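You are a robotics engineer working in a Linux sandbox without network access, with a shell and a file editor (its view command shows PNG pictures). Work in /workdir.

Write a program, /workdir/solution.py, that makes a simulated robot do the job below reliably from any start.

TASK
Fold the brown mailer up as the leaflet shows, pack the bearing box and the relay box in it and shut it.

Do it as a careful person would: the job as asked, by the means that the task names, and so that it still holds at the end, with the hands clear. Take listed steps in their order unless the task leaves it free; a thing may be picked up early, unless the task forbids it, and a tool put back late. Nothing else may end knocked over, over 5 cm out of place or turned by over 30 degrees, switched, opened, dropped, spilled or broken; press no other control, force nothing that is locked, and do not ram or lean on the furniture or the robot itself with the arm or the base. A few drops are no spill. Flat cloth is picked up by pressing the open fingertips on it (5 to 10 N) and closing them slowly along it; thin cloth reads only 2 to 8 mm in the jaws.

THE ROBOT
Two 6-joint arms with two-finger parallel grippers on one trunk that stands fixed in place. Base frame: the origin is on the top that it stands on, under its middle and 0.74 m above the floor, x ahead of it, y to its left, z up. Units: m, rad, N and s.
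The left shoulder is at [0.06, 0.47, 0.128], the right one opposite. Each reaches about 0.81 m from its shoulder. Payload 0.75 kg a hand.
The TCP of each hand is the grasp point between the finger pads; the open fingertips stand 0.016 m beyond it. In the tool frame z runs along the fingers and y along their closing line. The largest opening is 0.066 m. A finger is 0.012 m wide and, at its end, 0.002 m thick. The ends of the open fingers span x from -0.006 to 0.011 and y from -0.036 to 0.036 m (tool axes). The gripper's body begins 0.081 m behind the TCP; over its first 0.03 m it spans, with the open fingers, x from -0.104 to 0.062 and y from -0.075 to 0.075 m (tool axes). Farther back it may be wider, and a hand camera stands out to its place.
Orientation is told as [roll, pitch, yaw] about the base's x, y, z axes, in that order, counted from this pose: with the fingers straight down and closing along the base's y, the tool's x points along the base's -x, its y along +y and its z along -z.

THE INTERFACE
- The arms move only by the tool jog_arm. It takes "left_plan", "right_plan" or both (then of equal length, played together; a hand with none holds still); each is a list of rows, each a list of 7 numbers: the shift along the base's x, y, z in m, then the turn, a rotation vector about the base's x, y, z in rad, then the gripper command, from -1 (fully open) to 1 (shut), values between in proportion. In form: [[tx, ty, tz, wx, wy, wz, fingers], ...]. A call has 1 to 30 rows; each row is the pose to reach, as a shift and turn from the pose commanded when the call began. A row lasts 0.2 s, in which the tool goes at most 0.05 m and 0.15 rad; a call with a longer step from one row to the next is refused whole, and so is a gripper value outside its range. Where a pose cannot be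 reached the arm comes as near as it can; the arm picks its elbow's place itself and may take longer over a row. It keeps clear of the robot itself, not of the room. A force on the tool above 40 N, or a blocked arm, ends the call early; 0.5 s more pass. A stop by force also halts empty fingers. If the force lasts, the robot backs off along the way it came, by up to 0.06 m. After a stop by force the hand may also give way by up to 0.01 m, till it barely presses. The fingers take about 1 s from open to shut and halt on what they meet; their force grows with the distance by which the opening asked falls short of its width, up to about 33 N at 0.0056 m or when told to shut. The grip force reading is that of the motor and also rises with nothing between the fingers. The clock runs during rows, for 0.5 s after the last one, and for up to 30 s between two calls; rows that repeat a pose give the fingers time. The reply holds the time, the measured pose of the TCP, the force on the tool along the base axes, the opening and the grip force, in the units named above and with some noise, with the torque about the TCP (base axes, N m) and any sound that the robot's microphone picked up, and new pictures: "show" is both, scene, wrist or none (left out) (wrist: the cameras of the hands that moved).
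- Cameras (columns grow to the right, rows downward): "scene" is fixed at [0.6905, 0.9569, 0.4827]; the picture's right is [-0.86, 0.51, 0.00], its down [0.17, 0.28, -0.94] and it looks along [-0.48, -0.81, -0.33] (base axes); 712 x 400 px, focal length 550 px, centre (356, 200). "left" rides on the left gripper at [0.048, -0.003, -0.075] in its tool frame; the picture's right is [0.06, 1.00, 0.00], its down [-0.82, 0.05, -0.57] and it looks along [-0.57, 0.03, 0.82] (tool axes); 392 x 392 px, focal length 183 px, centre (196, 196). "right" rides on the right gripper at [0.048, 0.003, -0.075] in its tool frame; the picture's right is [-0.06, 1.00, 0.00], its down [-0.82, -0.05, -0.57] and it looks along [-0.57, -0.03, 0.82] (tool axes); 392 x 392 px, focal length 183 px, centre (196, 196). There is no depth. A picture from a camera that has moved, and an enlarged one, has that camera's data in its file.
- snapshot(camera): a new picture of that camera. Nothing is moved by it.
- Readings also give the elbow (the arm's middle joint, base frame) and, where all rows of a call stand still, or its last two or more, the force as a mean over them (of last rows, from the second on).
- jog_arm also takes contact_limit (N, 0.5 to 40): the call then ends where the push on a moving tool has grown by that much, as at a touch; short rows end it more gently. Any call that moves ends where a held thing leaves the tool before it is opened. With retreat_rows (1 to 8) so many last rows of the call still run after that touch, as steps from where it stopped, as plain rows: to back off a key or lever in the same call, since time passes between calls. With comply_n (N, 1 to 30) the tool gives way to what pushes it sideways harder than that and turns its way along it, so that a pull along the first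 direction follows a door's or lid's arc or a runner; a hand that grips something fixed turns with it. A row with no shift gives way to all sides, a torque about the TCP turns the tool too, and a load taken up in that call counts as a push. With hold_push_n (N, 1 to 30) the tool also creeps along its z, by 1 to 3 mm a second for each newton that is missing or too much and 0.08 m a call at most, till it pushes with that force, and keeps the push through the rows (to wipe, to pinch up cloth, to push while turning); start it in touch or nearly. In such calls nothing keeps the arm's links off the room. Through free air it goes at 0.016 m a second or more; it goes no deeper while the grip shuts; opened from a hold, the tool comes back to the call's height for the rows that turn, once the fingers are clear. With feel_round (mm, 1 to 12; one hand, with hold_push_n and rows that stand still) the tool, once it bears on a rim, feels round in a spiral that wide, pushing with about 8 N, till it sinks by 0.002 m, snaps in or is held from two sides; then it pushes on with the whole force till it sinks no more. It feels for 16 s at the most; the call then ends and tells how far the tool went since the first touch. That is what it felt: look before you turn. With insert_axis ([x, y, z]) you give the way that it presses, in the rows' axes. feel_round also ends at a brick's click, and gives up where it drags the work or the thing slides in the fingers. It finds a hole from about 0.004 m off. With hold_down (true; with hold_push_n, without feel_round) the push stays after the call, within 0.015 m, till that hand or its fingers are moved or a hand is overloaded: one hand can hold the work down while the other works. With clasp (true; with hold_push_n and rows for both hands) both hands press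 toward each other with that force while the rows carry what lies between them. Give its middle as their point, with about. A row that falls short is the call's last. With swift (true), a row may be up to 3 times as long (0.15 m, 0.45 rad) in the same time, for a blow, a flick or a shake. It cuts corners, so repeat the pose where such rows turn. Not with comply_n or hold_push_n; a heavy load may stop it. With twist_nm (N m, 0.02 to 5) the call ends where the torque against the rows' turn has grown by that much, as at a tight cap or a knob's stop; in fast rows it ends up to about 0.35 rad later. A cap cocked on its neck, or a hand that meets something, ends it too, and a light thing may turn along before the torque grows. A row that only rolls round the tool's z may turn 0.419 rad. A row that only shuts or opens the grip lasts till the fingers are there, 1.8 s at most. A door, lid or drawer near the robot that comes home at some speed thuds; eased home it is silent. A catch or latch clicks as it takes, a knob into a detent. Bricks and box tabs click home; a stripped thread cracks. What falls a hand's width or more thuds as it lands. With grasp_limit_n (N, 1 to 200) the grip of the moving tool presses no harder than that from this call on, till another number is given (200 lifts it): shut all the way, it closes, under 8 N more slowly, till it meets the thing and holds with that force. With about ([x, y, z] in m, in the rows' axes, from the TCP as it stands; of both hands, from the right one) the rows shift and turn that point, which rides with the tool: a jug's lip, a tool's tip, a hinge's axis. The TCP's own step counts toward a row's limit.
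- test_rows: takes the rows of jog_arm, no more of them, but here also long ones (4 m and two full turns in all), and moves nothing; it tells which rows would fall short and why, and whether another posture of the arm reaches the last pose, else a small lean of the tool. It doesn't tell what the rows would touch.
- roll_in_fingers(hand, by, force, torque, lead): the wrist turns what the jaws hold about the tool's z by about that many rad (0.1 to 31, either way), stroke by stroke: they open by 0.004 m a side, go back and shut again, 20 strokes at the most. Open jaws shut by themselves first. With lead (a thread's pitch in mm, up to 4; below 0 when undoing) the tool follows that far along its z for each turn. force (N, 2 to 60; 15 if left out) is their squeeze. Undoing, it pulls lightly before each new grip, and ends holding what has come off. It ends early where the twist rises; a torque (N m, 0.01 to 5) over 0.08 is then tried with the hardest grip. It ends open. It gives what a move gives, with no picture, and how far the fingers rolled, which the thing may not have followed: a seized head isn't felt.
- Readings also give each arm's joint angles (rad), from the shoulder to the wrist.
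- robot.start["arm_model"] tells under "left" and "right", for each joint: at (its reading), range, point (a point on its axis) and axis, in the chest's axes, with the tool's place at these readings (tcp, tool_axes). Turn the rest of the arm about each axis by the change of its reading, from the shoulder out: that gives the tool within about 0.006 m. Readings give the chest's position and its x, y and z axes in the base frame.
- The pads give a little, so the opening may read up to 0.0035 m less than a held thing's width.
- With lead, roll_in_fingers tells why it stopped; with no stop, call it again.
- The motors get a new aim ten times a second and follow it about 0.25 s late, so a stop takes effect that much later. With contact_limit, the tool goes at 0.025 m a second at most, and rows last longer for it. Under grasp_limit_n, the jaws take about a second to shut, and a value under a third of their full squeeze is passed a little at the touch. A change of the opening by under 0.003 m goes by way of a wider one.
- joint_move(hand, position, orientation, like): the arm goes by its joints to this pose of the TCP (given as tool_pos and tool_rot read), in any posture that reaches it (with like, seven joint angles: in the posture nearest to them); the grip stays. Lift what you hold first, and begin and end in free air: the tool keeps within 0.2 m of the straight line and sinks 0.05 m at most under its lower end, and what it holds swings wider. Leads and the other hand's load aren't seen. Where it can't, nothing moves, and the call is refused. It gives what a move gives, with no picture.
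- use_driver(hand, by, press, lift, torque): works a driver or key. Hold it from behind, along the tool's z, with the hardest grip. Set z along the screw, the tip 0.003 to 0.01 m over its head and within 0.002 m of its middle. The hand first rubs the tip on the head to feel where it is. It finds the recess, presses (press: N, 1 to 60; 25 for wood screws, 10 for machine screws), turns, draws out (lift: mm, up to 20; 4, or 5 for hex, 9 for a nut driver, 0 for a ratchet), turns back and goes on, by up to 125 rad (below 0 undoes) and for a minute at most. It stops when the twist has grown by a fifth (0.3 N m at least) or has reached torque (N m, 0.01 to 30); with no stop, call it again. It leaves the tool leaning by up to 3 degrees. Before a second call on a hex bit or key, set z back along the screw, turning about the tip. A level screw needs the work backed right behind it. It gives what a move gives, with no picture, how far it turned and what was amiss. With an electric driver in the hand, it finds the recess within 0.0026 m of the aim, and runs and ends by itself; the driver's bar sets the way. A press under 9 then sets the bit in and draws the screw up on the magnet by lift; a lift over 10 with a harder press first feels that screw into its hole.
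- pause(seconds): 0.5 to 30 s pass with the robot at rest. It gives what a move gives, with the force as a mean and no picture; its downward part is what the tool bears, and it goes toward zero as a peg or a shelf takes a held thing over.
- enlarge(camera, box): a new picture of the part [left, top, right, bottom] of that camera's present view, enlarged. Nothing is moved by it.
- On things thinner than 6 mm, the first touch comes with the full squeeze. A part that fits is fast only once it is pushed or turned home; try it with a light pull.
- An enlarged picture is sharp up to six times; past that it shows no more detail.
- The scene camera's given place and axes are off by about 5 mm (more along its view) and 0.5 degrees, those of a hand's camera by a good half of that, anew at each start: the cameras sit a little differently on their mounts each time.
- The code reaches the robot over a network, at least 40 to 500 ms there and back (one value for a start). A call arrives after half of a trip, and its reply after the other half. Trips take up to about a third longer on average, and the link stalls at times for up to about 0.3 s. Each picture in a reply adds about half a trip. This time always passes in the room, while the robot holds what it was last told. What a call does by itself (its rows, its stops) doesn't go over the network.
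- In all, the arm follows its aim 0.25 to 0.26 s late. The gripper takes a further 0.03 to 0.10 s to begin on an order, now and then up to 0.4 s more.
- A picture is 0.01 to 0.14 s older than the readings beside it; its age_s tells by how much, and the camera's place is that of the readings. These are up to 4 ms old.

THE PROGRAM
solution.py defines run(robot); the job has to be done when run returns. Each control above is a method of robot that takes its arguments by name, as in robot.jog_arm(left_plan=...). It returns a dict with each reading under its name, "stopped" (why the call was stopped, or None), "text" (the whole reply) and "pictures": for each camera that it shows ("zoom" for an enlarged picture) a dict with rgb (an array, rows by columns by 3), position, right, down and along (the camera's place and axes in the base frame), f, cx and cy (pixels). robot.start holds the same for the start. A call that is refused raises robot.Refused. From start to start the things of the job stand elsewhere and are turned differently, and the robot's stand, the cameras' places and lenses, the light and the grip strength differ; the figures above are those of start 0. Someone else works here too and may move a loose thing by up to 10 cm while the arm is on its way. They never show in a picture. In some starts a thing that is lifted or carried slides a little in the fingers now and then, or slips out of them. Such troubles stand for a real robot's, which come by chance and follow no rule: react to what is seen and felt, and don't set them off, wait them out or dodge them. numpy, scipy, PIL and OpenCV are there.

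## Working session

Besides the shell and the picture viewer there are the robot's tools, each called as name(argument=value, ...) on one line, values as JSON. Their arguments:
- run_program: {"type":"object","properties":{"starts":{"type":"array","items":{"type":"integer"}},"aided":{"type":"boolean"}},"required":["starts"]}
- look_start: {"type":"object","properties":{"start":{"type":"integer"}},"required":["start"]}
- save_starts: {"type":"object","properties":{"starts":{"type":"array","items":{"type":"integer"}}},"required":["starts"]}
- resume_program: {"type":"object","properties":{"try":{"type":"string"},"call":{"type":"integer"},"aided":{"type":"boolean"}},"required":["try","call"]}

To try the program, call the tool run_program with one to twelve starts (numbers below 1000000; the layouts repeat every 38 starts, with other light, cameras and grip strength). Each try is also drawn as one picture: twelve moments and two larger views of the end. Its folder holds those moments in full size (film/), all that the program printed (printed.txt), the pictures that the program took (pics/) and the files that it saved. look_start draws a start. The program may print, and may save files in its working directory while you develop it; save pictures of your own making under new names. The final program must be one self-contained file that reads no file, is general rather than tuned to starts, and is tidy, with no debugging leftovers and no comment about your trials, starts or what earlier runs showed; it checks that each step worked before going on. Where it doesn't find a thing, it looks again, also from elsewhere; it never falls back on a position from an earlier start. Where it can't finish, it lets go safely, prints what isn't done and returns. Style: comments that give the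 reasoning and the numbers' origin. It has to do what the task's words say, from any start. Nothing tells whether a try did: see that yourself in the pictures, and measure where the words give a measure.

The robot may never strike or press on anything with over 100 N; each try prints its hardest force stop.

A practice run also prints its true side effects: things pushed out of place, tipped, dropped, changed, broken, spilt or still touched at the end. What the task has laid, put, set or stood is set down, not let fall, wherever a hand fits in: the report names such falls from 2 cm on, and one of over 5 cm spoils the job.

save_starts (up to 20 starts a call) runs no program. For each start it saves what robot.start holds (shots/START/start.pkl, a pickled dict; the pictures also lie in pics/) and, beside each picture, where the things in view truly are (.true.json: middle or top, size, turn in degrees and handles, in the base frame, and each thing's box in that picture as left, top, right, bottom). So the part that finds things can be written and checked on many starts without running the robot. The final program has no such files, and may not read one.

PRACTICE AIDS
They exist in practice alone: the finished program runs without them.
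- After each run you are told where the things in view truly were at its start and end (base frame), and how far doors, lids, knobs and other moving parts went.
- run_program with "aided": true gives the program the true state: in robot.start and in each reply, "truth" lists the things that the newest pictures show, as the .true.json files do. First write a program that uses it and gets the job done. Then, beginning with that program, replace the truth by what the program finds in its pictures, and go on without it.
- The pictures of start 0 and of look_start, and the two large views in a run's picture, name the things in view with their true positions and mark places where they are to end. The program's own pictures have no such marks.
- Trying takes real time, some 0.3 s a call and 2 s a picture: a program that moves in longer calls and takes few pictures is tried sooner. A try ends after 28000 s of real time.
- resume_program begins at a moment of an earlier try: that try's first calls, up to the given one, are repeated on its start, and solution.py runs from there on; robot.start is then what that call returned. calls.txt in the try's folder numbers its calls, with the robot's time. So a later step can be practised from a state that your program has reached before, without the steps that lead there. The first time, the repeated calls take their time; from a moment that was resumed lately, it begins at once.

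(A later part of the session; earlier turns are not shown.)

View /workdir/runs/082_start33/film.png

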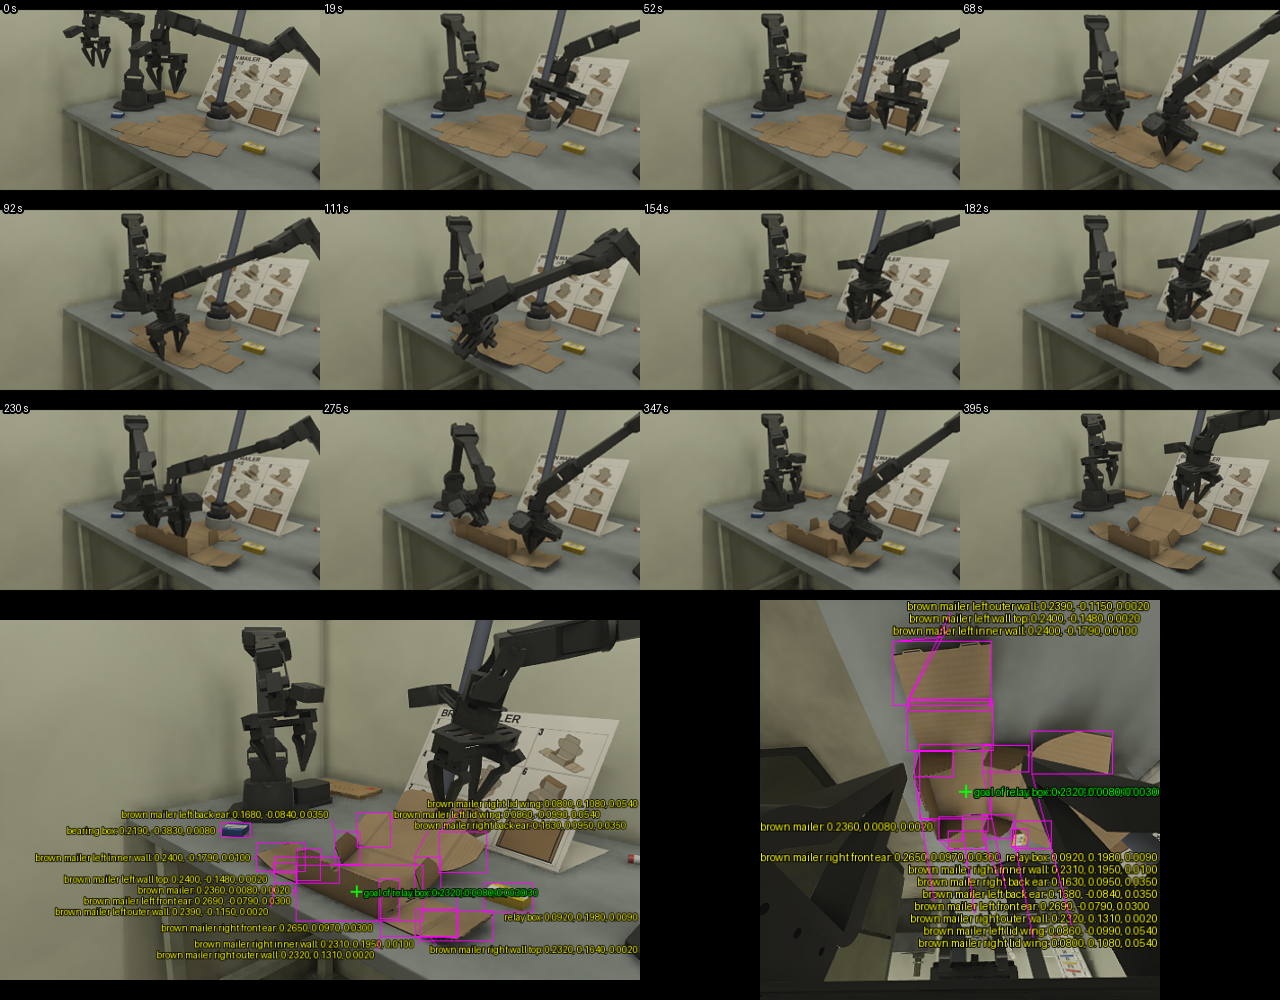

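View /tmp/inside.png

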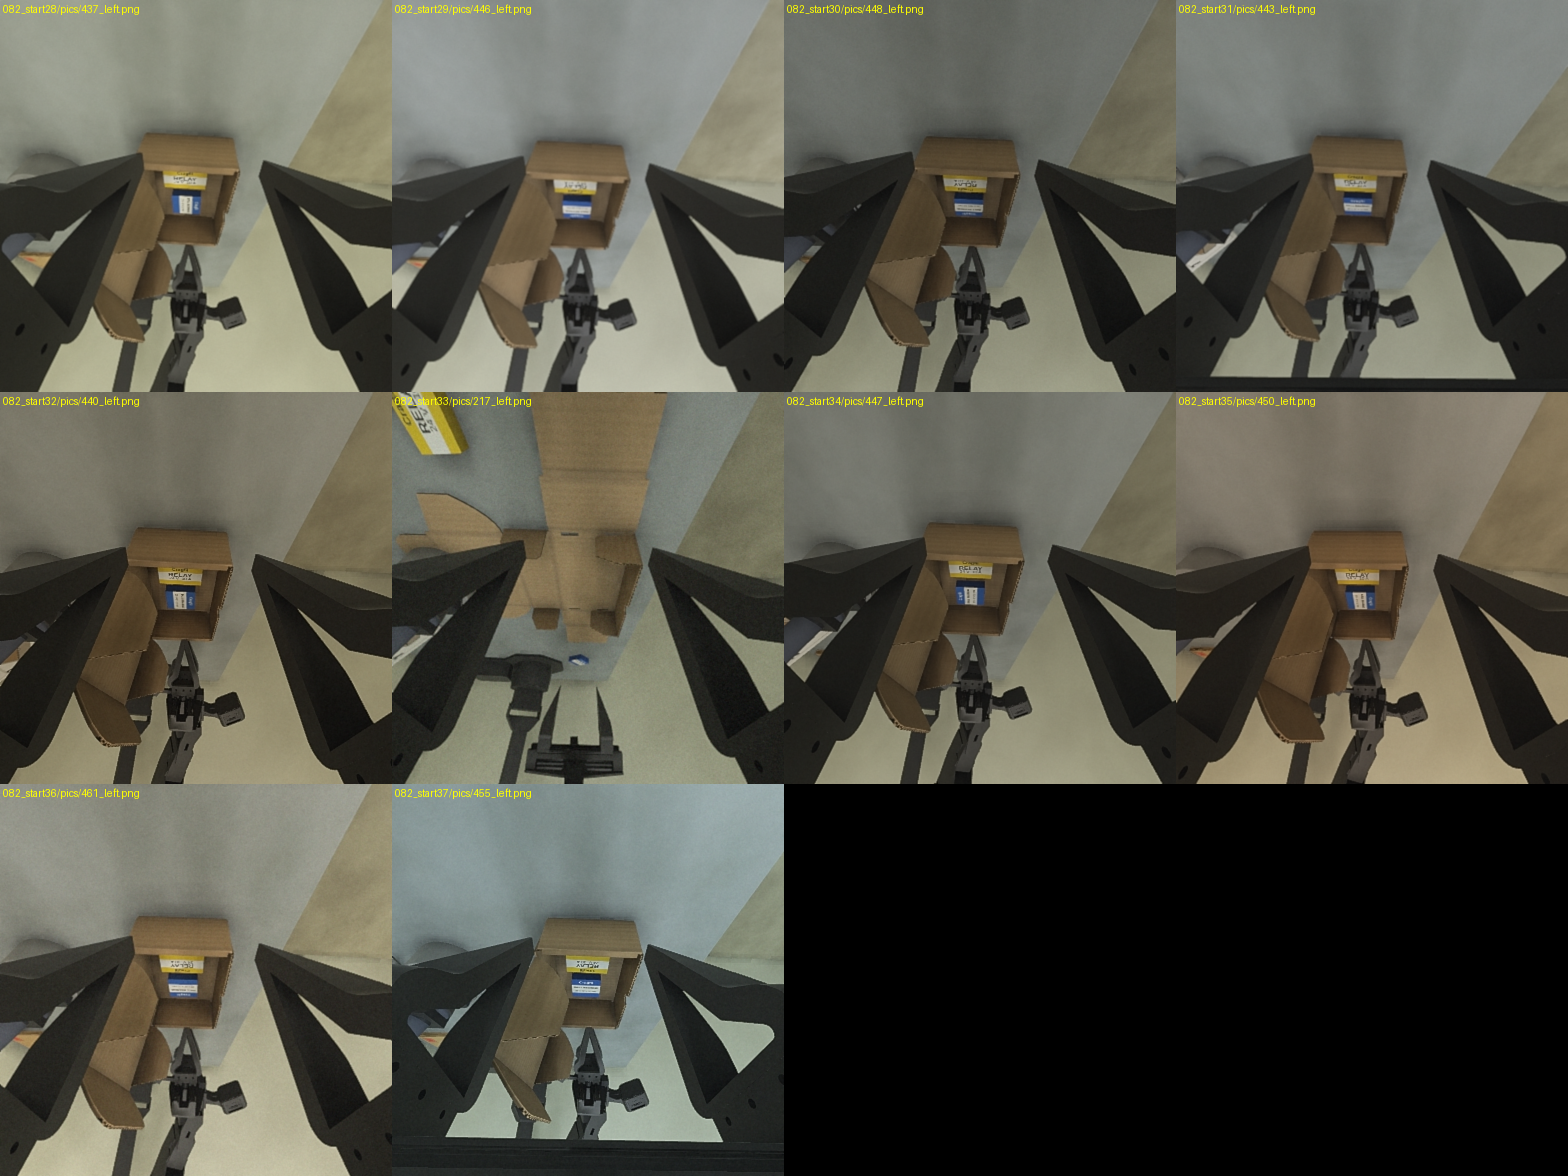

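```bash
cd /workdir && grep -n "def \|^class " src/p4_job.py src/p3_move.py src/p2_see.py | cut -c1-150; python3 montage.py /tmp/m.png 3 1.0 runs/082_start33/pics/{218_right,219_zoom,223_right,224_zoom,235_left,236_zoom}.png; python3 -c "
from PIL import Image
i=Image.open('/tmp/m.png');print(i.size)
i.thumbnail((1600,1600));i.save('/tmp/m.png')"
```

```text
src/p4_job.py:5:class Crease(namedtuple("Crease", "panel x y along_x along_y length")):
src/p4_job.py:8:    def goal(self, out, z, lean, gap, finger, push_out=0, push_up=0):
src/p4_job.py:23:def part_way(start, end, share):
src/p4_job.py:30:def front_grip(angle, gap, x, height, out=0, **more):
src/p4_job.py:36:class Job(Rig):
src/p4_job.py:39:    def __init__(self, robot):
src/p4_job.py:46:    def safe_x(self):
src/p4_job.py:50:    def moved(self, arm, goal, frame):
src/p4_job.py:57:    def on_box(arm, item, place):
src/p4_job.py:65:    def sight(self, arm, item, goal):
src/p4_job.py:67:        def zone(spots):
src/p4_job.py:76:    def find(self, item):
src/p4_job.py:96:    def slide(self, arm, route, frame):
src/p4_job.py:105:    def shift(self, arm, item, places):
src/p4_job.py:109:    def clear_way(self, target):
src/p4_job.py:134:    def pack(self):
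src/p4_job.py:147:    def pick(self, item):
src/p4_job.py:158:        def grasp(sighting, spin):
src/p4_job.py:176:    def holds(arm, item):
src/p4_job.py:180:    def put_in(self, arm, item, x):
src/p4_job.py:193:    def settle(self, arm, item, x):
src/p4_job.py:195:        def local(spots):
src/p4_job.py:216:    def fetch_blank(self):
src/p4_job.py:224:    def square_blank(self, target):
src/p4_job.py:244:    def recentre(self, short=25):
src/p4_job.py:250:    def drag(self, routes, push, end):
src/p4_job.py:262:    def pinch_up(self, arm, crease, free, force=13, squeeze=7):
src/p4_job.py:285:    def fold_front(self):
src/p4_job.py:310:    def scoop_front(self, arm, holder, angle):
src/p4_job.py:317:        def under(a, share=1):
src/p4_job.py:323:        def against_holder(goals, **options):
src/p4_job.py:340:    def fold_ears(self, arm):
src/p4_job.py:363:    def fold_back_ear(self, arm, angle):
src/p4_job.py:368:        def at(a, lift=0, press=0):
src/p4_job.py:385:    def fold_front_ear(self, arm, angle):
src/p4_job.py:389:        def at(a, gap, height=34, reach=40):
src/p4_job.py:400:    def raise_back(self):
src/p4_job.py:409:        def on_ear(angle, back, gap, above=0, **more):
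src/p4_job.py:442:    def raise_side(self, arm):
src/p4_job.py:451:            def at(angle, shorter, push=0):
src/p4_job.py:466:    def ease_back(self):
src/p4_job.py:478:    def roll_side(self, arm):
src/p4_job.py:498:    def roll_over(self, arm):
src/p4_job.py:500:        def at(x, z, lean, gap=32):
src/p4_job.py:515:    def lock_tabs(self, arm):
src/p4_job.py:528:    def seat_tabs(self, arm):
src/p4_job.py:536:    def left_side(self):
src/p4_job.py:544:    def right_side(self):
src/p4_job.py:555:    def hold(self, arm):
src/p4_job.py:571:    def check_hold(self):
src/p4_job.py:580:    def let_go(self, arm):
src/p4_job.py:585:    def lies_straight(self, slack):
src/p4_job.py:591:    def square_tray(self, slack=1):
src/p4_job.py:606:    def on_lid(self, slope, x, up, inward, **more):
src/p4_job.py:612:    def fold_wing(self, arm):
src/p4_job.py:630:    def crease_wing(self, arm, angle):
src/p4_job.py:634:        def at(a, gap, above=0):
src/p4_job.py:645:    def pinch_wing(self, arm):
src/p4_job.py:649:        def at(x, out, gap=42, inward=-5):
src/p4_job.py:660:    def fold_wings(self):
src/p4_job.py:666:    def fold_flap(self):
src/p4_job.py:673:            def at(a, gap, reach=36):
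src/p4_job.py:688:    def lower_lid(self):
src/p4_job.py:692:        def at(slope, inward=-4, push=0):
src/p4_job.py:714:    def tuck(self):
src/p4_job.py:722:        def on_flap(slope, angle, above=0, push=0):
src/p4_job.py:727:        def on_top(slope, back, gap, push):
src/p4_job.py:755:    def press_shut(self):
src/p4_job.py:771:    def squeeze_walls(self, force):
src/p4_job.py:777:        def both(*stages):
src/p4_job.py:788:    def withdraw(self):
src/p4_job.py:797:    def steps(self):
src/p4_job.py:817:def run(robot):
src/p3_move.py:9:class Goal(namedtuple("Goal", "x y z spin out back gap finger push",
src/p3_move.py:19:    def but(self, **changes):
src/p3_move.py:22:    def by(self, x=0, y=0, z=0, **changes):
src/p3_move.py:25:    def toward(self, other, share):
src/p3_move.py:29:    def place(self):
src/p3_move.py:33:    def axes(self):
src/p3_move.py:37:    def point(self):
src/p3_move.py:42:def leaning(axes):
src/p3_move.py:47:class Arm:
src/p3_move.py:56:    def __init__(self, start, name):
src/p3_move.py:72:    def forward(self, joints):
src/p3_move.py:81:    def solve(self, target, joints):
src/p3_move.py:92:    def sag(self, joints):
src/p3_move.py:99:    def read(self, reply):
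src/p3_move.py:108:    def rest(self):
src/p3_move.py:114:    def pose_of(self, goal, frame):
src/p3_move.py:119:    def goal_of(self, tool, frame, **changes):
src/p3_move.py:125:    def hulls(self):
src/p3_move.py:132:    def command(self, goal, frame):
src/p3_move.py:159:class Rig:
src/p3_move.py:162:    def __init__(self, robot):
src/p3_move.py:170:    def other(self, arm):
src/p3_move.py:173:    def call(self, control, **arguments):
src/p3_move.py:182:    def wait(self, seconds):
src/p3_move.py:185:    def here(self, arm, frame=None, **changes):
src/p3_move.py:191:    def go(self, plans, speed=125, dwell=0, trim=0, frame=None, **options):
src/p3_move.py:219:    def play(self, rows, options):
src/p3_move.py:251:    def in_short_steps(rows):
src/p3_move.py:265:    def press(self, goals, force, frame=None):
src/p3_move.py:282:    def lift(self, arms, height=40, frame=None, **options):
src/p3_move.py:287:    def hand_view(self, arm):
src/p3_move.py:292:    def scene_view(self, middle=None):
src/p3_move.py:303:    def stand_back(self, arms):
src/p3_move.py:306:    def look(self, arms, expected=None, move=True, wary=False):
src/p3_move.py:319:    def calibrate(self):
src/p3_move.py:345:    def fit_arms(self, shots, doubt):
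src/p3_move.py:355:        def misfit(state):
src/p2_see.py:5:def camera_pose(picture):
src/p2_see.py:10:class View:
src/p2_see.py:13:    def __init__(self, picture, camera, tone=None, hulls=()):
src/p2_see.py:36:    def card_tone(self, green):
src/p2_see.py:45:    def project(self, points):
src/p2_see.py:49:    def on_plane(self, pixels, z):
src/p2_see.py:54:    def overlap(self, outlines):
src/p2_see.py:62:def sample(image, pixels, outside):
src/p2_see.py:68:def ray_hits(frames, eye, points, own):
src/p2_see.py:81:def find_edges(view, mailer, reach, root="floor", outline_only=False):
src/p2_see.py:110:    def at(profile, shift):
src/p2_see.py:113:    def jump(shift):
src/p2_see.py:132:def evidence(views, mailer, root="floor"):
src/p2_see.py:139:def scan_angle(views, mailer, name, low, high):
src/p2_see.py:149:def scan_place(views, mailer, reach, swing):
src/p2_see.py:153:    def score(option):
src/p2_see.py:166:def fit(views, mailer, doubts, reaches, place_doubt=(15, 15, 8), camera_doubt=(1, 0.004)):
src/p2_see.py:206:def fit_camera(view, mailer, doubt):
src/p2_see.py:210:    def score(camera):
src/p2_see.py:222:def match(views, mailer, expected, reach):
src/p2_see.py:237:def recognise(views, mailer, expected, wary):
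src/p2_see.py:242:    def shaped(share):
src/p2_see.py:257:def item_pixels(view, item):
src/p2_see.py:267:def find_item(view, item, zone, floor=0.0):
src/p2_see.py:290:        def misfit(place):
(2136, 800)
```

View /tmp/m.png

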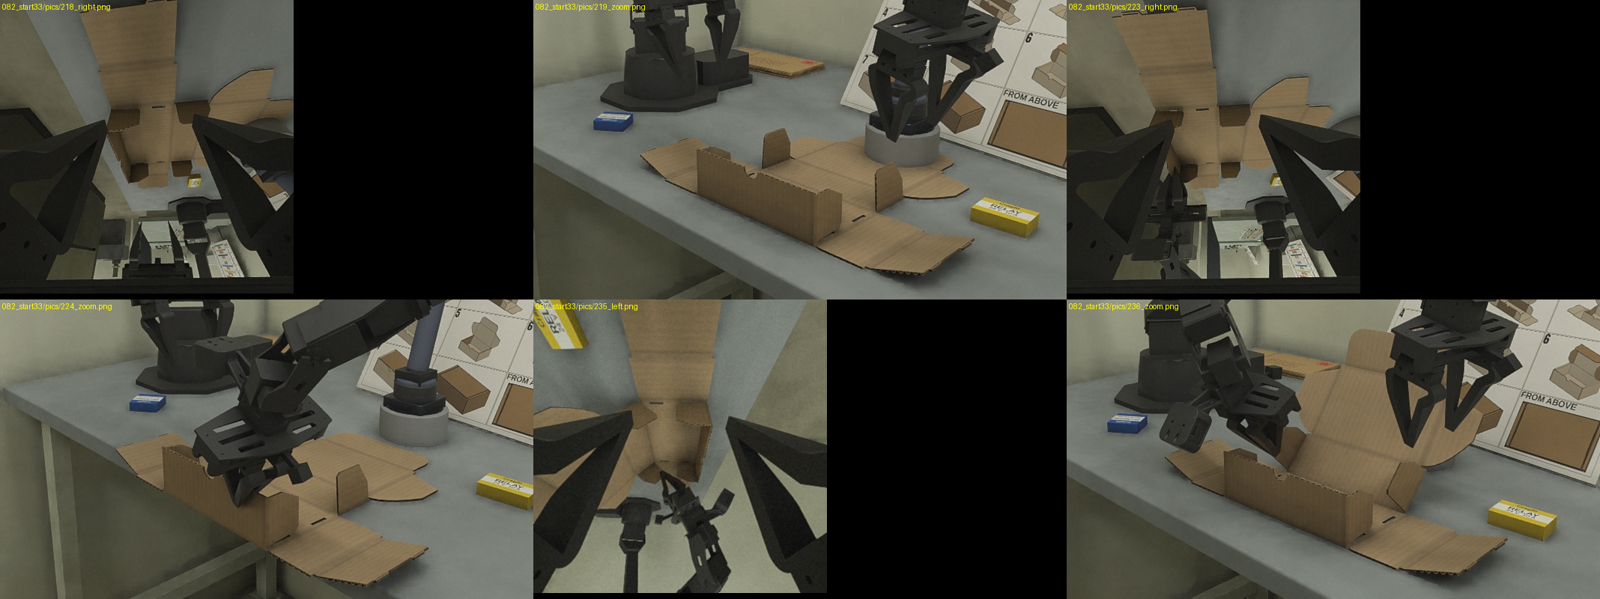

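```bash
cd /workdir && sed -n 1,56p src/p4_job.py; sed -n 214,604p src/p4_job.py
```

```text
# ------------------------------------------------------------------- the job

class Crease(namedtuple("Crease", "panel x y along_x along_y length")):
    """A point on a crease of the flat blank, the way out to the panel's edge, and how far that is."""

    def goal(self, out, z, lean, gap, finger, push_out=0, push_up=0):
        x, y = self.along_x, self.along_y
        return Goal(self.x + out * x, self.y + out * y, z, 90 * x, lean * x, lean * y, gap, finger,
                    (push_out * x, push_out * y, push_up))


FRONT = Crease("front", 45, -54, 0, -1, 59.5)
BACK_EAR = Crease("back ear", 90, 79, 1, 0, 50.8)
INNER = Crease("inner", 159.1, 0, 1, 0, 58.4)
WALL_TOP = Goal(90.5, -8, 62, 90, 44, 0, 12, -1)    # one fingertip on a side wall, one outside it
PIVOT = (0, 52, 0)              # middle of the smallest circle round the flat blank
BERTH = 33                      # each box's place, to either side of the tray's middle
PICK_SPOT = (240, 20)           # beside the tray, where a hand can turn freely


def part_way(start, end, share):
    """A pose of the blank between two others, turning about its pivot."""
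    yaw = yaw_of(start) + share * wrap(yaw_of(end) - yaw_of(start))
    pivot = carry(start, PIVOT) * (1 - share) + carry(end, PIVOT) * share
    return on_table(*(pivot - carry(on_table(0, 0, yaw), PIVOT))[:2], yaw)


def front_grip(angle, gap, x, height, out=0, **more):
    """Jaws astride the front wall when that is folded by angle."""
    y, z = -54 - height * cos(angle), HALF_CARD + height * sin(angle)
    return Goal(x, y, z, 0, out, angle - 90, gap, **more)


class Job(Rig):
    """The steps. Each checks its result in new pictures and tries again a few times."""

    def __init__(self, robot):
        super().__init__(robot)
        self.seen = {}              # for each small box, the hand on its side and its last place
        self.holder = None          # the hand that holds the tray by a wall's top
        self.first_x = None         # how far ahead the blank was found

    @property
    def safe_x(self):
        """The table may end 120 mm past the blank's middle; this keeps the whole floor on it."""
        return min(BENCH[0, 3], self.first_x + 60)

    def moved(self, arm, goal, frame):
        """A goal for a mailer that lay at frame, told in the present mailer's frame."""
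        return arm.goal_of(arm.pose_of(goal, frame), self.mailer.frame, **goal._asdict())

    # ---- the small boxes

    @staticmethod
    # ---- the blank

    def fetch_blank(self):
        """Lay the blank straight between the arms, where each hand reaches its own side."""
        self.first_x = self.mailer.frame[0, 3]
        # Never toward the leaflet, which stands just behind the flap.
        target = on_table(max(self.safe_x, self.first_x + 5), 0, 90)
        self.clear_way(target)
        self.square_blank(target)

    def square_blank(self, target):
        """Turn and drag the flat blank to target with two fingertips, 45 degrees a stroke."""
        solid = cv2.erode(np.uint8(CHART >= 0), np.ones((25, 25)))
        spots = lifted(np.argwhere(solid[::4, ::4])[:, ::-1] * 4 - 300)
        for _ in range(10):
            self.look(self.arms)
            start = self.mailer.frame
            angle = abs(wrap(yaw_of(start) - 90))
            if angle < 3 and norm((start - target)[:2, 3]) < 7:
                return
            frames = [part_way(start, target, share) for share in np.linspace(0, 1 / (angle // 46 + 1), 7)]
            routes = {}
            for arm in self.arms:
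                wanted = carry(frames[3], PIVOT) + (45, 125 * arm.side, 0)
                spot = spots[np.argmin(norm((carry(frames[3], spots) - wanted) * (1, 1.5, 1)))]
                places = [carry(inverse(BENCH) @ frame, spot) for frame in frames]
                routes[arm] = [Goal(x * arm.side, y, 4, 90, 10, gap=0) for x, y, _ in places]
            self.drag(routes, (0, 0, -11), frames[-1])
        raise Failed("the blank could not be brought between the arms")

    def recentre(self, short=25):
        """Bring the blank back if it lies more than short mm short of the bench, or far off it."""
        x, y = (self.mailer.frame - BENCH)[:2, 3]
        if not -short < x < 65 or abs(y) > 35 or abs(yaw_of(self.mailer.frame) - 90) > 12:
            self.square_blank(BENCH)

    def drag(self, routes, push, end):
        """Press on the card and move it; sliding it over the table takes about 3 N a hand."""
        self.press({arm: route[0] for arm, route in routes.items()}, push, BENCH)
        plans = {}
        for arm, route in routes.items():
            way = route[-1].place - route[0].place
            friction = 3 * way / max(norm(way), 10)
            plans[arm] = [goal.but(z=arm.goal.z, push=friction + push) for goal in route[1:]]
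        self.go(plans, 50, dwell=1, frame=BENCH)
        self.lift(self.arms, 30, BENCH)
        self.mailer.frame = end

    def pinch_up(self, arm, crease, free, force=13, squeeze=7):
        """Raise a flat panel's edge by some 15 degrees, so that a finger fits under it.

        One fingertip presses just inside the crease, the other closes lightly on
        the edge, and the hand rolls about the first. margin is the second one's
        distance from the edge, varied from try to try by the calibration's error.
        """
        name = crease.panel + ("" if crease is FRONT else arm.mark)
        for margin in (3, 2, 4, 1, 2, 3, 5, 2):
            self.press({arm: crease.goal(crease.length + margin - OPEN, 4, 2.3, OPEN, -1)}, (0, 0, -20))
            out = (arm.goal.x - crease.x) * crease.along_x + (arm.goal.y - crease.y) * crease.along_y
            z, gap = arm.goal.z, 46
            self.go({arm: crease.goal(out, z, 2.3, gap, (margin - OPEN) / gap, -2, -20)},
                    dwell=3, grasp_limit_n=squeeze)
            self.go({arm: [crease.goal(out, z, 2.3 - 42.3 * share, gap, (margin + 4 * share - OPEN) / gap,
                                       2 * share - 2, (20 - force) * share - 20)
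                           for share in np.linspace(0, 1, 12)[1:]]})
            self.go({arm: arm.goal.but(gap=OPEN, finger=-1)})
            self.lift([arm], 50, grasp_limit_n=200)
            if self.look(free, {name: (-3, 15, 36)})[name] > 9:
                return
        raise Failed("the %s would not come up" % crease.panel)

    def fold_front(self):
        """Fold the front wall to nearly 150 degrees and hold it there: 0.6 of that stays."""
        arm, holder = self.left, self.right
        self.pinch_up(arm, FRONT, self.arms, force=20, squeeze=10)
        self.recentre(7)
        for _ in range(4):
            angle = self.mailer.angles["front"]
            if angle < 50:
                self.scoop_front(arm, holder, angle)
            else:
                self.go({arm: front_grip(angle, 30, 32, 90)}, trim=0.7)
                self.go({arm: [front_grip(angle, gap, 32, 40) for gap in (30, 0)]}, dwell=2)
            # Past 138 degrees the ears rest on the side flaps, and the wall has to be pushed on.
            self.go({arm: [front_grip(a, 0, 32, 40) for a in np.linspace(max(angle, 70), 138, 8)]
                     + [front_grip(143, 0, 32, 40, push=(0, 0, -10)),
                        front_grip(146, 0, 32, 40, push=(0, 0, -14))]}, dwell=3)
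            self.wait(20)
            self.go({arm: [front_grip(140, 0, 32, 40, push=(0, 0, -3))]
                     + [front_grip(a, 0, 32, 40) for a in np.linspace(135, 90, 6)]
                     + [front_grip(90, 30, 32, 40), front_grip(90, 30, 32, 90)]})
            ears = {"front ear" + mark: (-36, -12, 9) for mark in "+-"}
            if self.look(self.arms, {"front": (0, 87, 105), **ears})["front"] > 81:
                return
        raise Failed("the front wall does not stand")

    def scoop_front(self, arm, holder, angle):
        """Lift the front wall to 60 degrees on one finger and close the jaws on it."""
        crease, lean = FRONT._replace(x=32), 30
        # The fingertip passes halfway between the table and the wall's edge.
        edge = crease.length * sin(angle)
        depth = (edge + HALF_CARD - np.clip(edge / 2 + 1, 6.5, 8)) / cos(lean)

        def under(a, share=1):
            push = share * (140 / crease.length * sin(a) + 1.2 * cos(a))    # the crease takes 140 N mm
            return crease.goal(crease.length * cos(a) + HALF_CARD - depth * sin(lean),
                               crease.length * sin(a) + HALF_CARD - depth * cos(lean),
                               lean, 36, 1, -push).but(out=20)

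        def against_holder(goals, **options):
            self.go({arm: goals, holder: [holder.goal.but(push=(0, -goal.push[1], -20)) for goal in goals]},
                    250, **options)

        first = under(angle, 0)
        self.go({arm: Goal(80, -100, 70, 0, 22, -10, 40), holder: Goal(60, 28, 60, 90, 20, gap=0)})
        self.press({holder: Goal(60, 28, 4, 90, 20, gap=0)}, (0, 0, -20))
        self.go({arm: first.by(y=-14, z=30)}, trim=0.7)
        self.go({arm: first.by(y=-14)})
        against_holder([first.by(y=-6), first, under(angle, 0.5)]
                       + [under(a) for a in np.linspace(angle, 60, 7)]
                       + [front_grip(60, gap, 32, 40, 20, finger=0.85, push=(0, 2.5, 0)) for gap in (30, 20)])
        against_holder([front_grip(60, 10, 32, 40, 20, finger=0.6, push=(0, 1, 0)),
                        front_grip(60, 0, 32, 40, 20)], dwell=3)
        self.lift([holder], 30)
        self.go({holder: Goal(170, 15, 100, 90, 10, gap=0)})

    def fold_ears(self, arm):
        """Fold one side's ears while the other hand pins the blank down.

        The side flap's edge is pinched up now too, as no wall stands in the hand's way yet.
        """
        holder = self.other(arm)
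        self.recentre()
        self.go({holder: Goal(135, 15, 90, 90, 10, gap=0)})
        self.press({holder: Goal(125, 15, 4, 90, 10, gap=0)}, (0, 0, -20))
        self.look([arm])
        for crease in (INNER, BACK_EAR):
            self.go({arm: crease.goal(crease.length - 50, 90, 0, OPEN, -1)})
            self.pinch_up(arm, crease, [arm])
        for name, fold in (("back ear", self.fold_back_ear), ("front ear", self.fold_front_ear)):
            for _ in range(3):
                fold(arm, self.mailer.angles[name + arm.mark])
                if self.look([arm], {name + arm.mark: (-18, 90, 111)})[name + arm.mark] > 80:
                    break
            else:
                raise Failed("a %s does not stand square" % name)
        self.lift([holder], 80)
        self.stand_back([holder])

    def fold_back_ear(self, arm, angle):
        """One finger lifts the ear, pushes it over and presses it flat; it springs back to upright."""
        ear, lean = BACK_EAR, 20
        depth = min(ear.length * sin(angle) - 5, 13) / cos(lean)

        def at(a, lift=0, press=0):
            tilt = np.interp(a, [90, 140], [lean, 12])
            if a <= 90 - lean:
                # The ear's edge rides on the finger, whose tip is depth beyond it.
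                out = ear.length * cos(a) + HALF_CARD - depth * sin(lean)
                z = ear.length * sin(a) + HALF_CARD - depth * cos(lean)
                return ear.goal(out, z, tilt, 40, 1, -lift * cos(a))
            reach = ear.length - max(depth, 12)
            out, z = reach * cos(a) + HALF_CARD * sin(a), HALF_CARD + reach * sin(a) - HALF_CARD * cos(a)
            return ear.goal(out, z, tilt, 40, 1, -press * sin(a), press * cos(a))

        self.go({arm: [at(angle).by(x=25, z=75), at(angle).by(x=12, z=30)]}, trim=0.7)
        self.go({arm: at(angle).by(x=12)})
        self.go({arm: [at(a, lift=2.5) for a in np.linspace(min(angle, 70), 70, 6)]
                 + [at(a) for a in np.linspace(70, 172, 8)[1:]] + [at(172, press=5)]}, 40, dwell=4)
        self.go({arm: [at(a) for a in np.linspace(172, 86, 5)] + [at(86).by(x=8), at(86).by(x=8, z=50)]})

    def fold_front_ear(self, arm, angle):
        """Grip the upright ear and hold it at 160 degrees for 10 s; it springs back to square."""
        wall = self.mailer.angles["front"]

        def at(a, gap, height=34, reach=40):
            return Goal(90 + reach * cos(a), -54 - height * cos(wall) + reach * sin(a) * sin(wall),
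                        HALF_CARD + height * sin(wall) + reach * sin(a) * cos(wall),
                        a, 12 * cos(a), 12 * sin(a) + wall - 90, gap)

        self.go({arm: at(angle, 30, 80)}, trim=0.7)
        self.go({arm: [at(angle, 30), at(angle, 0)]}, dwell=2)
        self.go({arm: [at(a, 0) for a in np.linspace(angle, 162, 26)]})
        self.wait(10)
        self.go({arm: [at(a, 0) for a in np.linspace(155, 90, 10)] + [at(90, 30), at(90, 30, 90)]})

    def raise_back(self):
        """Raise back wall and lid by the right ear, and leave the right hand clamping it.

        The flap lies under the mast, so the left hand first pulls the blank out by
        its front wall, and brings it back while the lid rises.
        """
        puller, lifter = self.left, self.right
        wall = self.look(self.arms)["front"]

        def on_ear(angle, back, gap, above=0, **more):
            y = 54 + 36 * cos(angle) - 26 * sin(angle) + above * sin(back)
            z = HALF_CARD + 36 * sin(angle) + 26 * cos(angle) + above * cos(back)
            return Goal(90, y, z, 90, 0, back, gap, **more)

        self.go({puller: front_grip(wall, 30, 45, 85, 28)}, trim=0.7)
        self.go({puller: [front_grip(wall, gap, 45, 34, 28) for gap in (30, 0)]}, dwell=2)
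        far = on_table(327, 0, 90)
        self.go({puller: self.moved(puller, puller.goal.by(z=1), far),
                 lifter: self.moved(lifter, HOME.but(y=50), far)}, 50, dwell=1)
        self.mailer.frame = far
        self.look([lifter], move=False)
        if self.mailer.frame[0, 3] < 315:
            raise Failed("the blank did not come out from under the mast")
        self.go({lifter: [Goal(120, 70, 100, 90, 5, 15, 30), on_ear(0, 30, 30, 45)]}, trim=0.7)
        self.go({lifter: [on_ear(0, 30, 30), on_ear(0, 30, 0)]}, dwell=2)
        plans = {puller: [], lifter: []}
        for angle in np.arange(2, 90.1, 1.5):
            frame = on_table(max(self.safe_x - 10, np.interp(angle, [30, 45, 80], [327, 290, 170])), 0, 90)
            force = 4 * sin(angle + 35)     # the crease's 140 N mm on the ear's lever, met by the other hand
            goals = {lifter: on_ear(angle, 30 - angle / 1.5, 0, push=(0, -force, 0)),
                     puller: front_grip(88, 0, 45, 34, 28, push=(0, force, -3))}
            for arm, goal in goals.items():
                plans[arm].append(self.moved(arm, goal, frame))
        self.go(plans)
        self.mailer.frame = on_table(*(frame[:2, 3] + (puller.actual - puller.aim)[:2, 3]), 90)
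        self.go({lifter: on_ear(92, -30, 0, push=(0, -3, -15)),
                 puller: self.here(puller, push=(0, 3, -3))}, 25)
        self.go({lifter: self.here(lifter, push=(0, 0, -15)), puller: self.here(puller, push=NO_PUSH)})
        self.go({puller: [puller.goal.but(gap=36), puller.goal.by(x=20, z=50, gap=36)]})
        if self.look([puller], {"back": (30, 90, 96), "lid": (-24, 0, 12)})["back"] < 82:
            raise Failed("the back wall is not up")

    def raise_side(self, arm):
        """Lift the side flap by its raised edge until the outer wall stands; it sinks back to 50."""
        outer, inner = "outer" + arm.mark, "inner" + arm.mark
        for _ in range(3):
            panel = inverse(self.mailer.frame) @ self.mailer.panel_frames()[NAMES.index(inner)]
            edge = carry(panel, (217.5 * arm.side, 0, 0))
            x, z, lean, depth = abs(edge[0]) - 93.3, edge[2] - HALF_CARD, 14, min(13, edge[2] - 5)
            radius, first = np.hypot(x, z), np.degrees(np.arctan2(z, x))

            def at(angle, shorter, push=0):
                return Goal(93.3 + (radius - shorter) * cos(angle) + HALF_CARD - depth * sin(lean), -5,
                            HALF_CARD + (radius - shorter) * sin(angle) - depth * cos(lean),
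                            90, lean, max(-22, -angle / 2), 40, 1, (-push * cos(angle), 0, 0))

            self.go({arm: [Goal(190, -5, 100, 60, gap=40), at(first, 0).by(x=12, z=30)]}, trim=0.7)
            self.go({arm: at(first, 0).by(x=12)})
            # The flap's two creases give under the push, which shortens it by 7 mm.
            arc = [at(angle, min(7, (angle - first) / 2.5), 2) for angle in np.linspace(first, 105, 11)]
            self.go({arm: arc}, 40, dwell=15)
            self.go({arm: [at(angle, 5) for angle in (95, 85, 75, 65)] + [at(60, -30)]})
            if self.look([arm], {outer: (0, 51, 72), inner: (0, 21, 51)})[outer] > 35:
                return
        raise Failed("a side wall would not come up")

    def ease_back(self):
        """Let the clamped back wall out to 86 degrees: past 90 its corner blocks the wall's top."""
        arm = self.right
        for _ in range(4):
            excess = np.clip(self.mailer.angles["back"] - 86, -7, 7)
            if abs(excess) < 2:
                return
            goal = self.here(arm, push=(0, 0, -8))
            x, y, z = carry(hinge(np.array([0, 54, HALF_CARD]), -X_AXIS * np.radians(excess)), goal.place)
            self.go({arm: goal.but(y=y, z=z, back=goal.back + excess)}, 10, dwell=2)
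            self.look([self.left], {"back": (78, 87, 96)})

    def roll_side(self, arm):
        """Roll the inner wall over the ears and lock it; each of its two tabs clicks when it is home."""
        wall = [name + arm.mark for name in ("outer", "top", "inner", "front ear", "back ear")]
        # Unlocked, all three creases spring back to about half.
        sprung = dict(zip(wall, ((36, 52, 93), (39, 51, 93), (39, 51, 99))))
        clicks = self.clicks
        for attempt in range(4):
            self.check_hold()
            squeezed = self.roll_over(arm) and self.lock_tabs(arm)
            self.go({arm: self.here(arm, push=NO_PUSH, gap=26)})
            self.go({arm: [arm.goal, Goal(88, 3, 85, 90, 0, -15, 26)]}, grasp_limit_n=200)
            self.mailer = self.mailer.folded(dict.fromkeys(wall, 90))
            if self.look([arm], sprung if self.clicks < clicks + 2 else {})[wall[0]] > 85 and squeezed:
                self.mailer = self.mailer.folded(dict.fromkeys(wall, 90))
                self.seat_tabs(arm)
                if self.clicks >= clicks + 2 or attempt > 1:
                    self.look([arm])
                    return
        raise Failed("the tabs of a side wall are not in their slots")

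    def roll_over(self, arm):
        """One finger bends the inner wall down inside the ears, the other keeps the outer wall up."""
        def at(x, z, lean, gap=32):
            return Goal(x, 10, z, 90, lean, -15, gap, -1)

        if self.mailer.angles["top" + arm.mark] < 30:
            self.go({arm: [at(170, 135, 15), at(180, 125, 20), at(175, 78, 20)]}, trim=0.6)
            self.go({arm: [at(150, 75, 25), at(100, 75, 28)]}, 50)
        else:
            # Once rolled and sprung back, the wall lies low: the outer finger has to pick it up.
            self.go({arm: [at(150, 130, 15), at(135, 105, 28, 52), at(125, 72, 36, 52)]}, trim=0.6)
            self.go({arm: [at(x, z, 38, 52) for x, z in ((85, 70), (68, 77), (58, 79))]}, 30)
        # Pressing near the fold takes so much force that the wall levers the ears into its own way.
        self.go({arm: [at(71, 74, 33), at(68, 64, 20), at(66, 54, 8), at(66, 45, 0)]}, 20, dwell=1)
        # A finger that is still at the walls' height has jammed the inner wall on an ear.
        return self.here(arm).z < 56 and self.go({arm: [at(68, 33, 0, 30), at(71, 14, -4, 30)]}, 30, dwell=1)

    def lock_tabs(self, arm):
        """Squeeze the double wall, which brings the tabs over their slots, and slide them home."""
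        squeeze = Goal(90, 10, 17, 90, 0, -15, 0)
        for lean in (-4, -7, -7):
            # The tabs ride over the floor, so the inner wall and its finger have to rise by 3 mm.
            self.go({arm: [Goal(71, 10, 13, 90, lean, -15, 26 - lean, -1),
                           Goal(84, 10, 18, 90, 0, -15, 13, -1)]}, 15, dwell=2)
            self.go({arm: squeeze}, dwell=4)
            if arm.width < 12:      # three layers of card
                self.go({arm: squeeze.but(z=9, push=(0, 0, -12))}, 10, dwell=4, grasp_limit_n=8)
                return True
        return False

    def seat_tabs(self, arm):
        """Press the wall's top level, which drives the tabs fully home."""
        flat = Goal(88, -25, 63, 0, 0, -15, 0)
        self.go({arm: flat.by(x=30, z=45)})
        self.press({arm: flat}, (0, 0, -20))
        self.lift([arm], 20)
        self.stand_back([arm])

    def left_side(self):
        """The right hand still clamps the back ear, which holds both the back wall and the tray."""
        self.ease_back()
        self.raise_side(self.left)
        self.look([self.left], {"back": (78, 87, 96)}, move=False)
        self.ease_back()
        self.roll_side(self.left)

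    def right_side(self):
        """The finished left wall now keeps the back wall up, and the left hand holds the tray by it."""
        arm = self.right
        self.hold(self.left)
        eased = self.here(arm, push=NO_PUSH)
        self.go({arm: [eased, eased.but(gap=20), eased.by(y=-25, z=60, gap=20)]})
        self.look([arm], {"back": (72, 84, 93)})
        self.raise_side(arm)
        self.roll_side(arm)
        self.let_go(self.left)

    def hold(self, arm):
        """Hold the tray by a wall's top, leaning well out of the lid's way.

        The second finger hangs outside the wall, so the first cannot slide into the wing's way.
        """
        goal = WALL_TOP
        self.go({arm: goal.by(x=30, z=45, out=30)})
        for _ in range(3):
            self.press({arm: goal}, (-4.5, 0, -21))
            # If the second finger has landed on the top, the first stands 8 mm too high.
            excess = self.here(arm).z - goal.z
            if -7 < excess < 4:
                break
            goal = goal.by(x=np.sign(excess) * 2.5)
        self.holder = arm

    def check_hold(self):
        """Set the holding finger down anew if the tray has slid from under it, or has swung round."""
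        arm = self.holder
        if arm and not (85 < self.here(arm).x < 97 and self.lies_straight(2)):
            self.let_go(arm)
            self.square_tray()
            self.hold(arm)
            self.look([self.other(arm)])

    def let_go(self, arm):
        self.holder = None
        self.lift([arm], 20)
        self.stand_back([arm])

    def lies_straight(self, slack):
        """A tray can only be set straight once both side walls stand; till then any pose has to do."""
        error = (self.mailer.frame[:2, 3] - (self.safe_x, 0)) * (1, 0.6)
        return (abs(yaw_of(self.mailer.frame) - 90) < 6 * slack and norm(error) < 12 * slack
                or self.mailer.angles["outer-"] < 75)

    def square_tray(self, slack=1):
        """Drag the tray straight with a fingertip on each side wall."""
        target, grip = on_table(self.safe_x, 0, 90), Goal(89.5, -8, 63, 90, 25, gap=0)
        self.look(self.arms)
        for _ in range(3):
            if self.lies_straight(slack):
                return
            self.go({arm: grip.by(x=30, z=45) for arm in self.arms})
            frames = [part_way(self.mailer.frame, target, share) for share in np.linspace(0, 1, 5)]
            self.drag({arm: [arm.goal_of(arm.pose_of(grip, frame), BENCH, gap=0, finger=0)
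                             for frame in frames] for arm in self.arms}, (-3, 0, -10), target)
            self.look(self.arms)

    # ---- the lid
```

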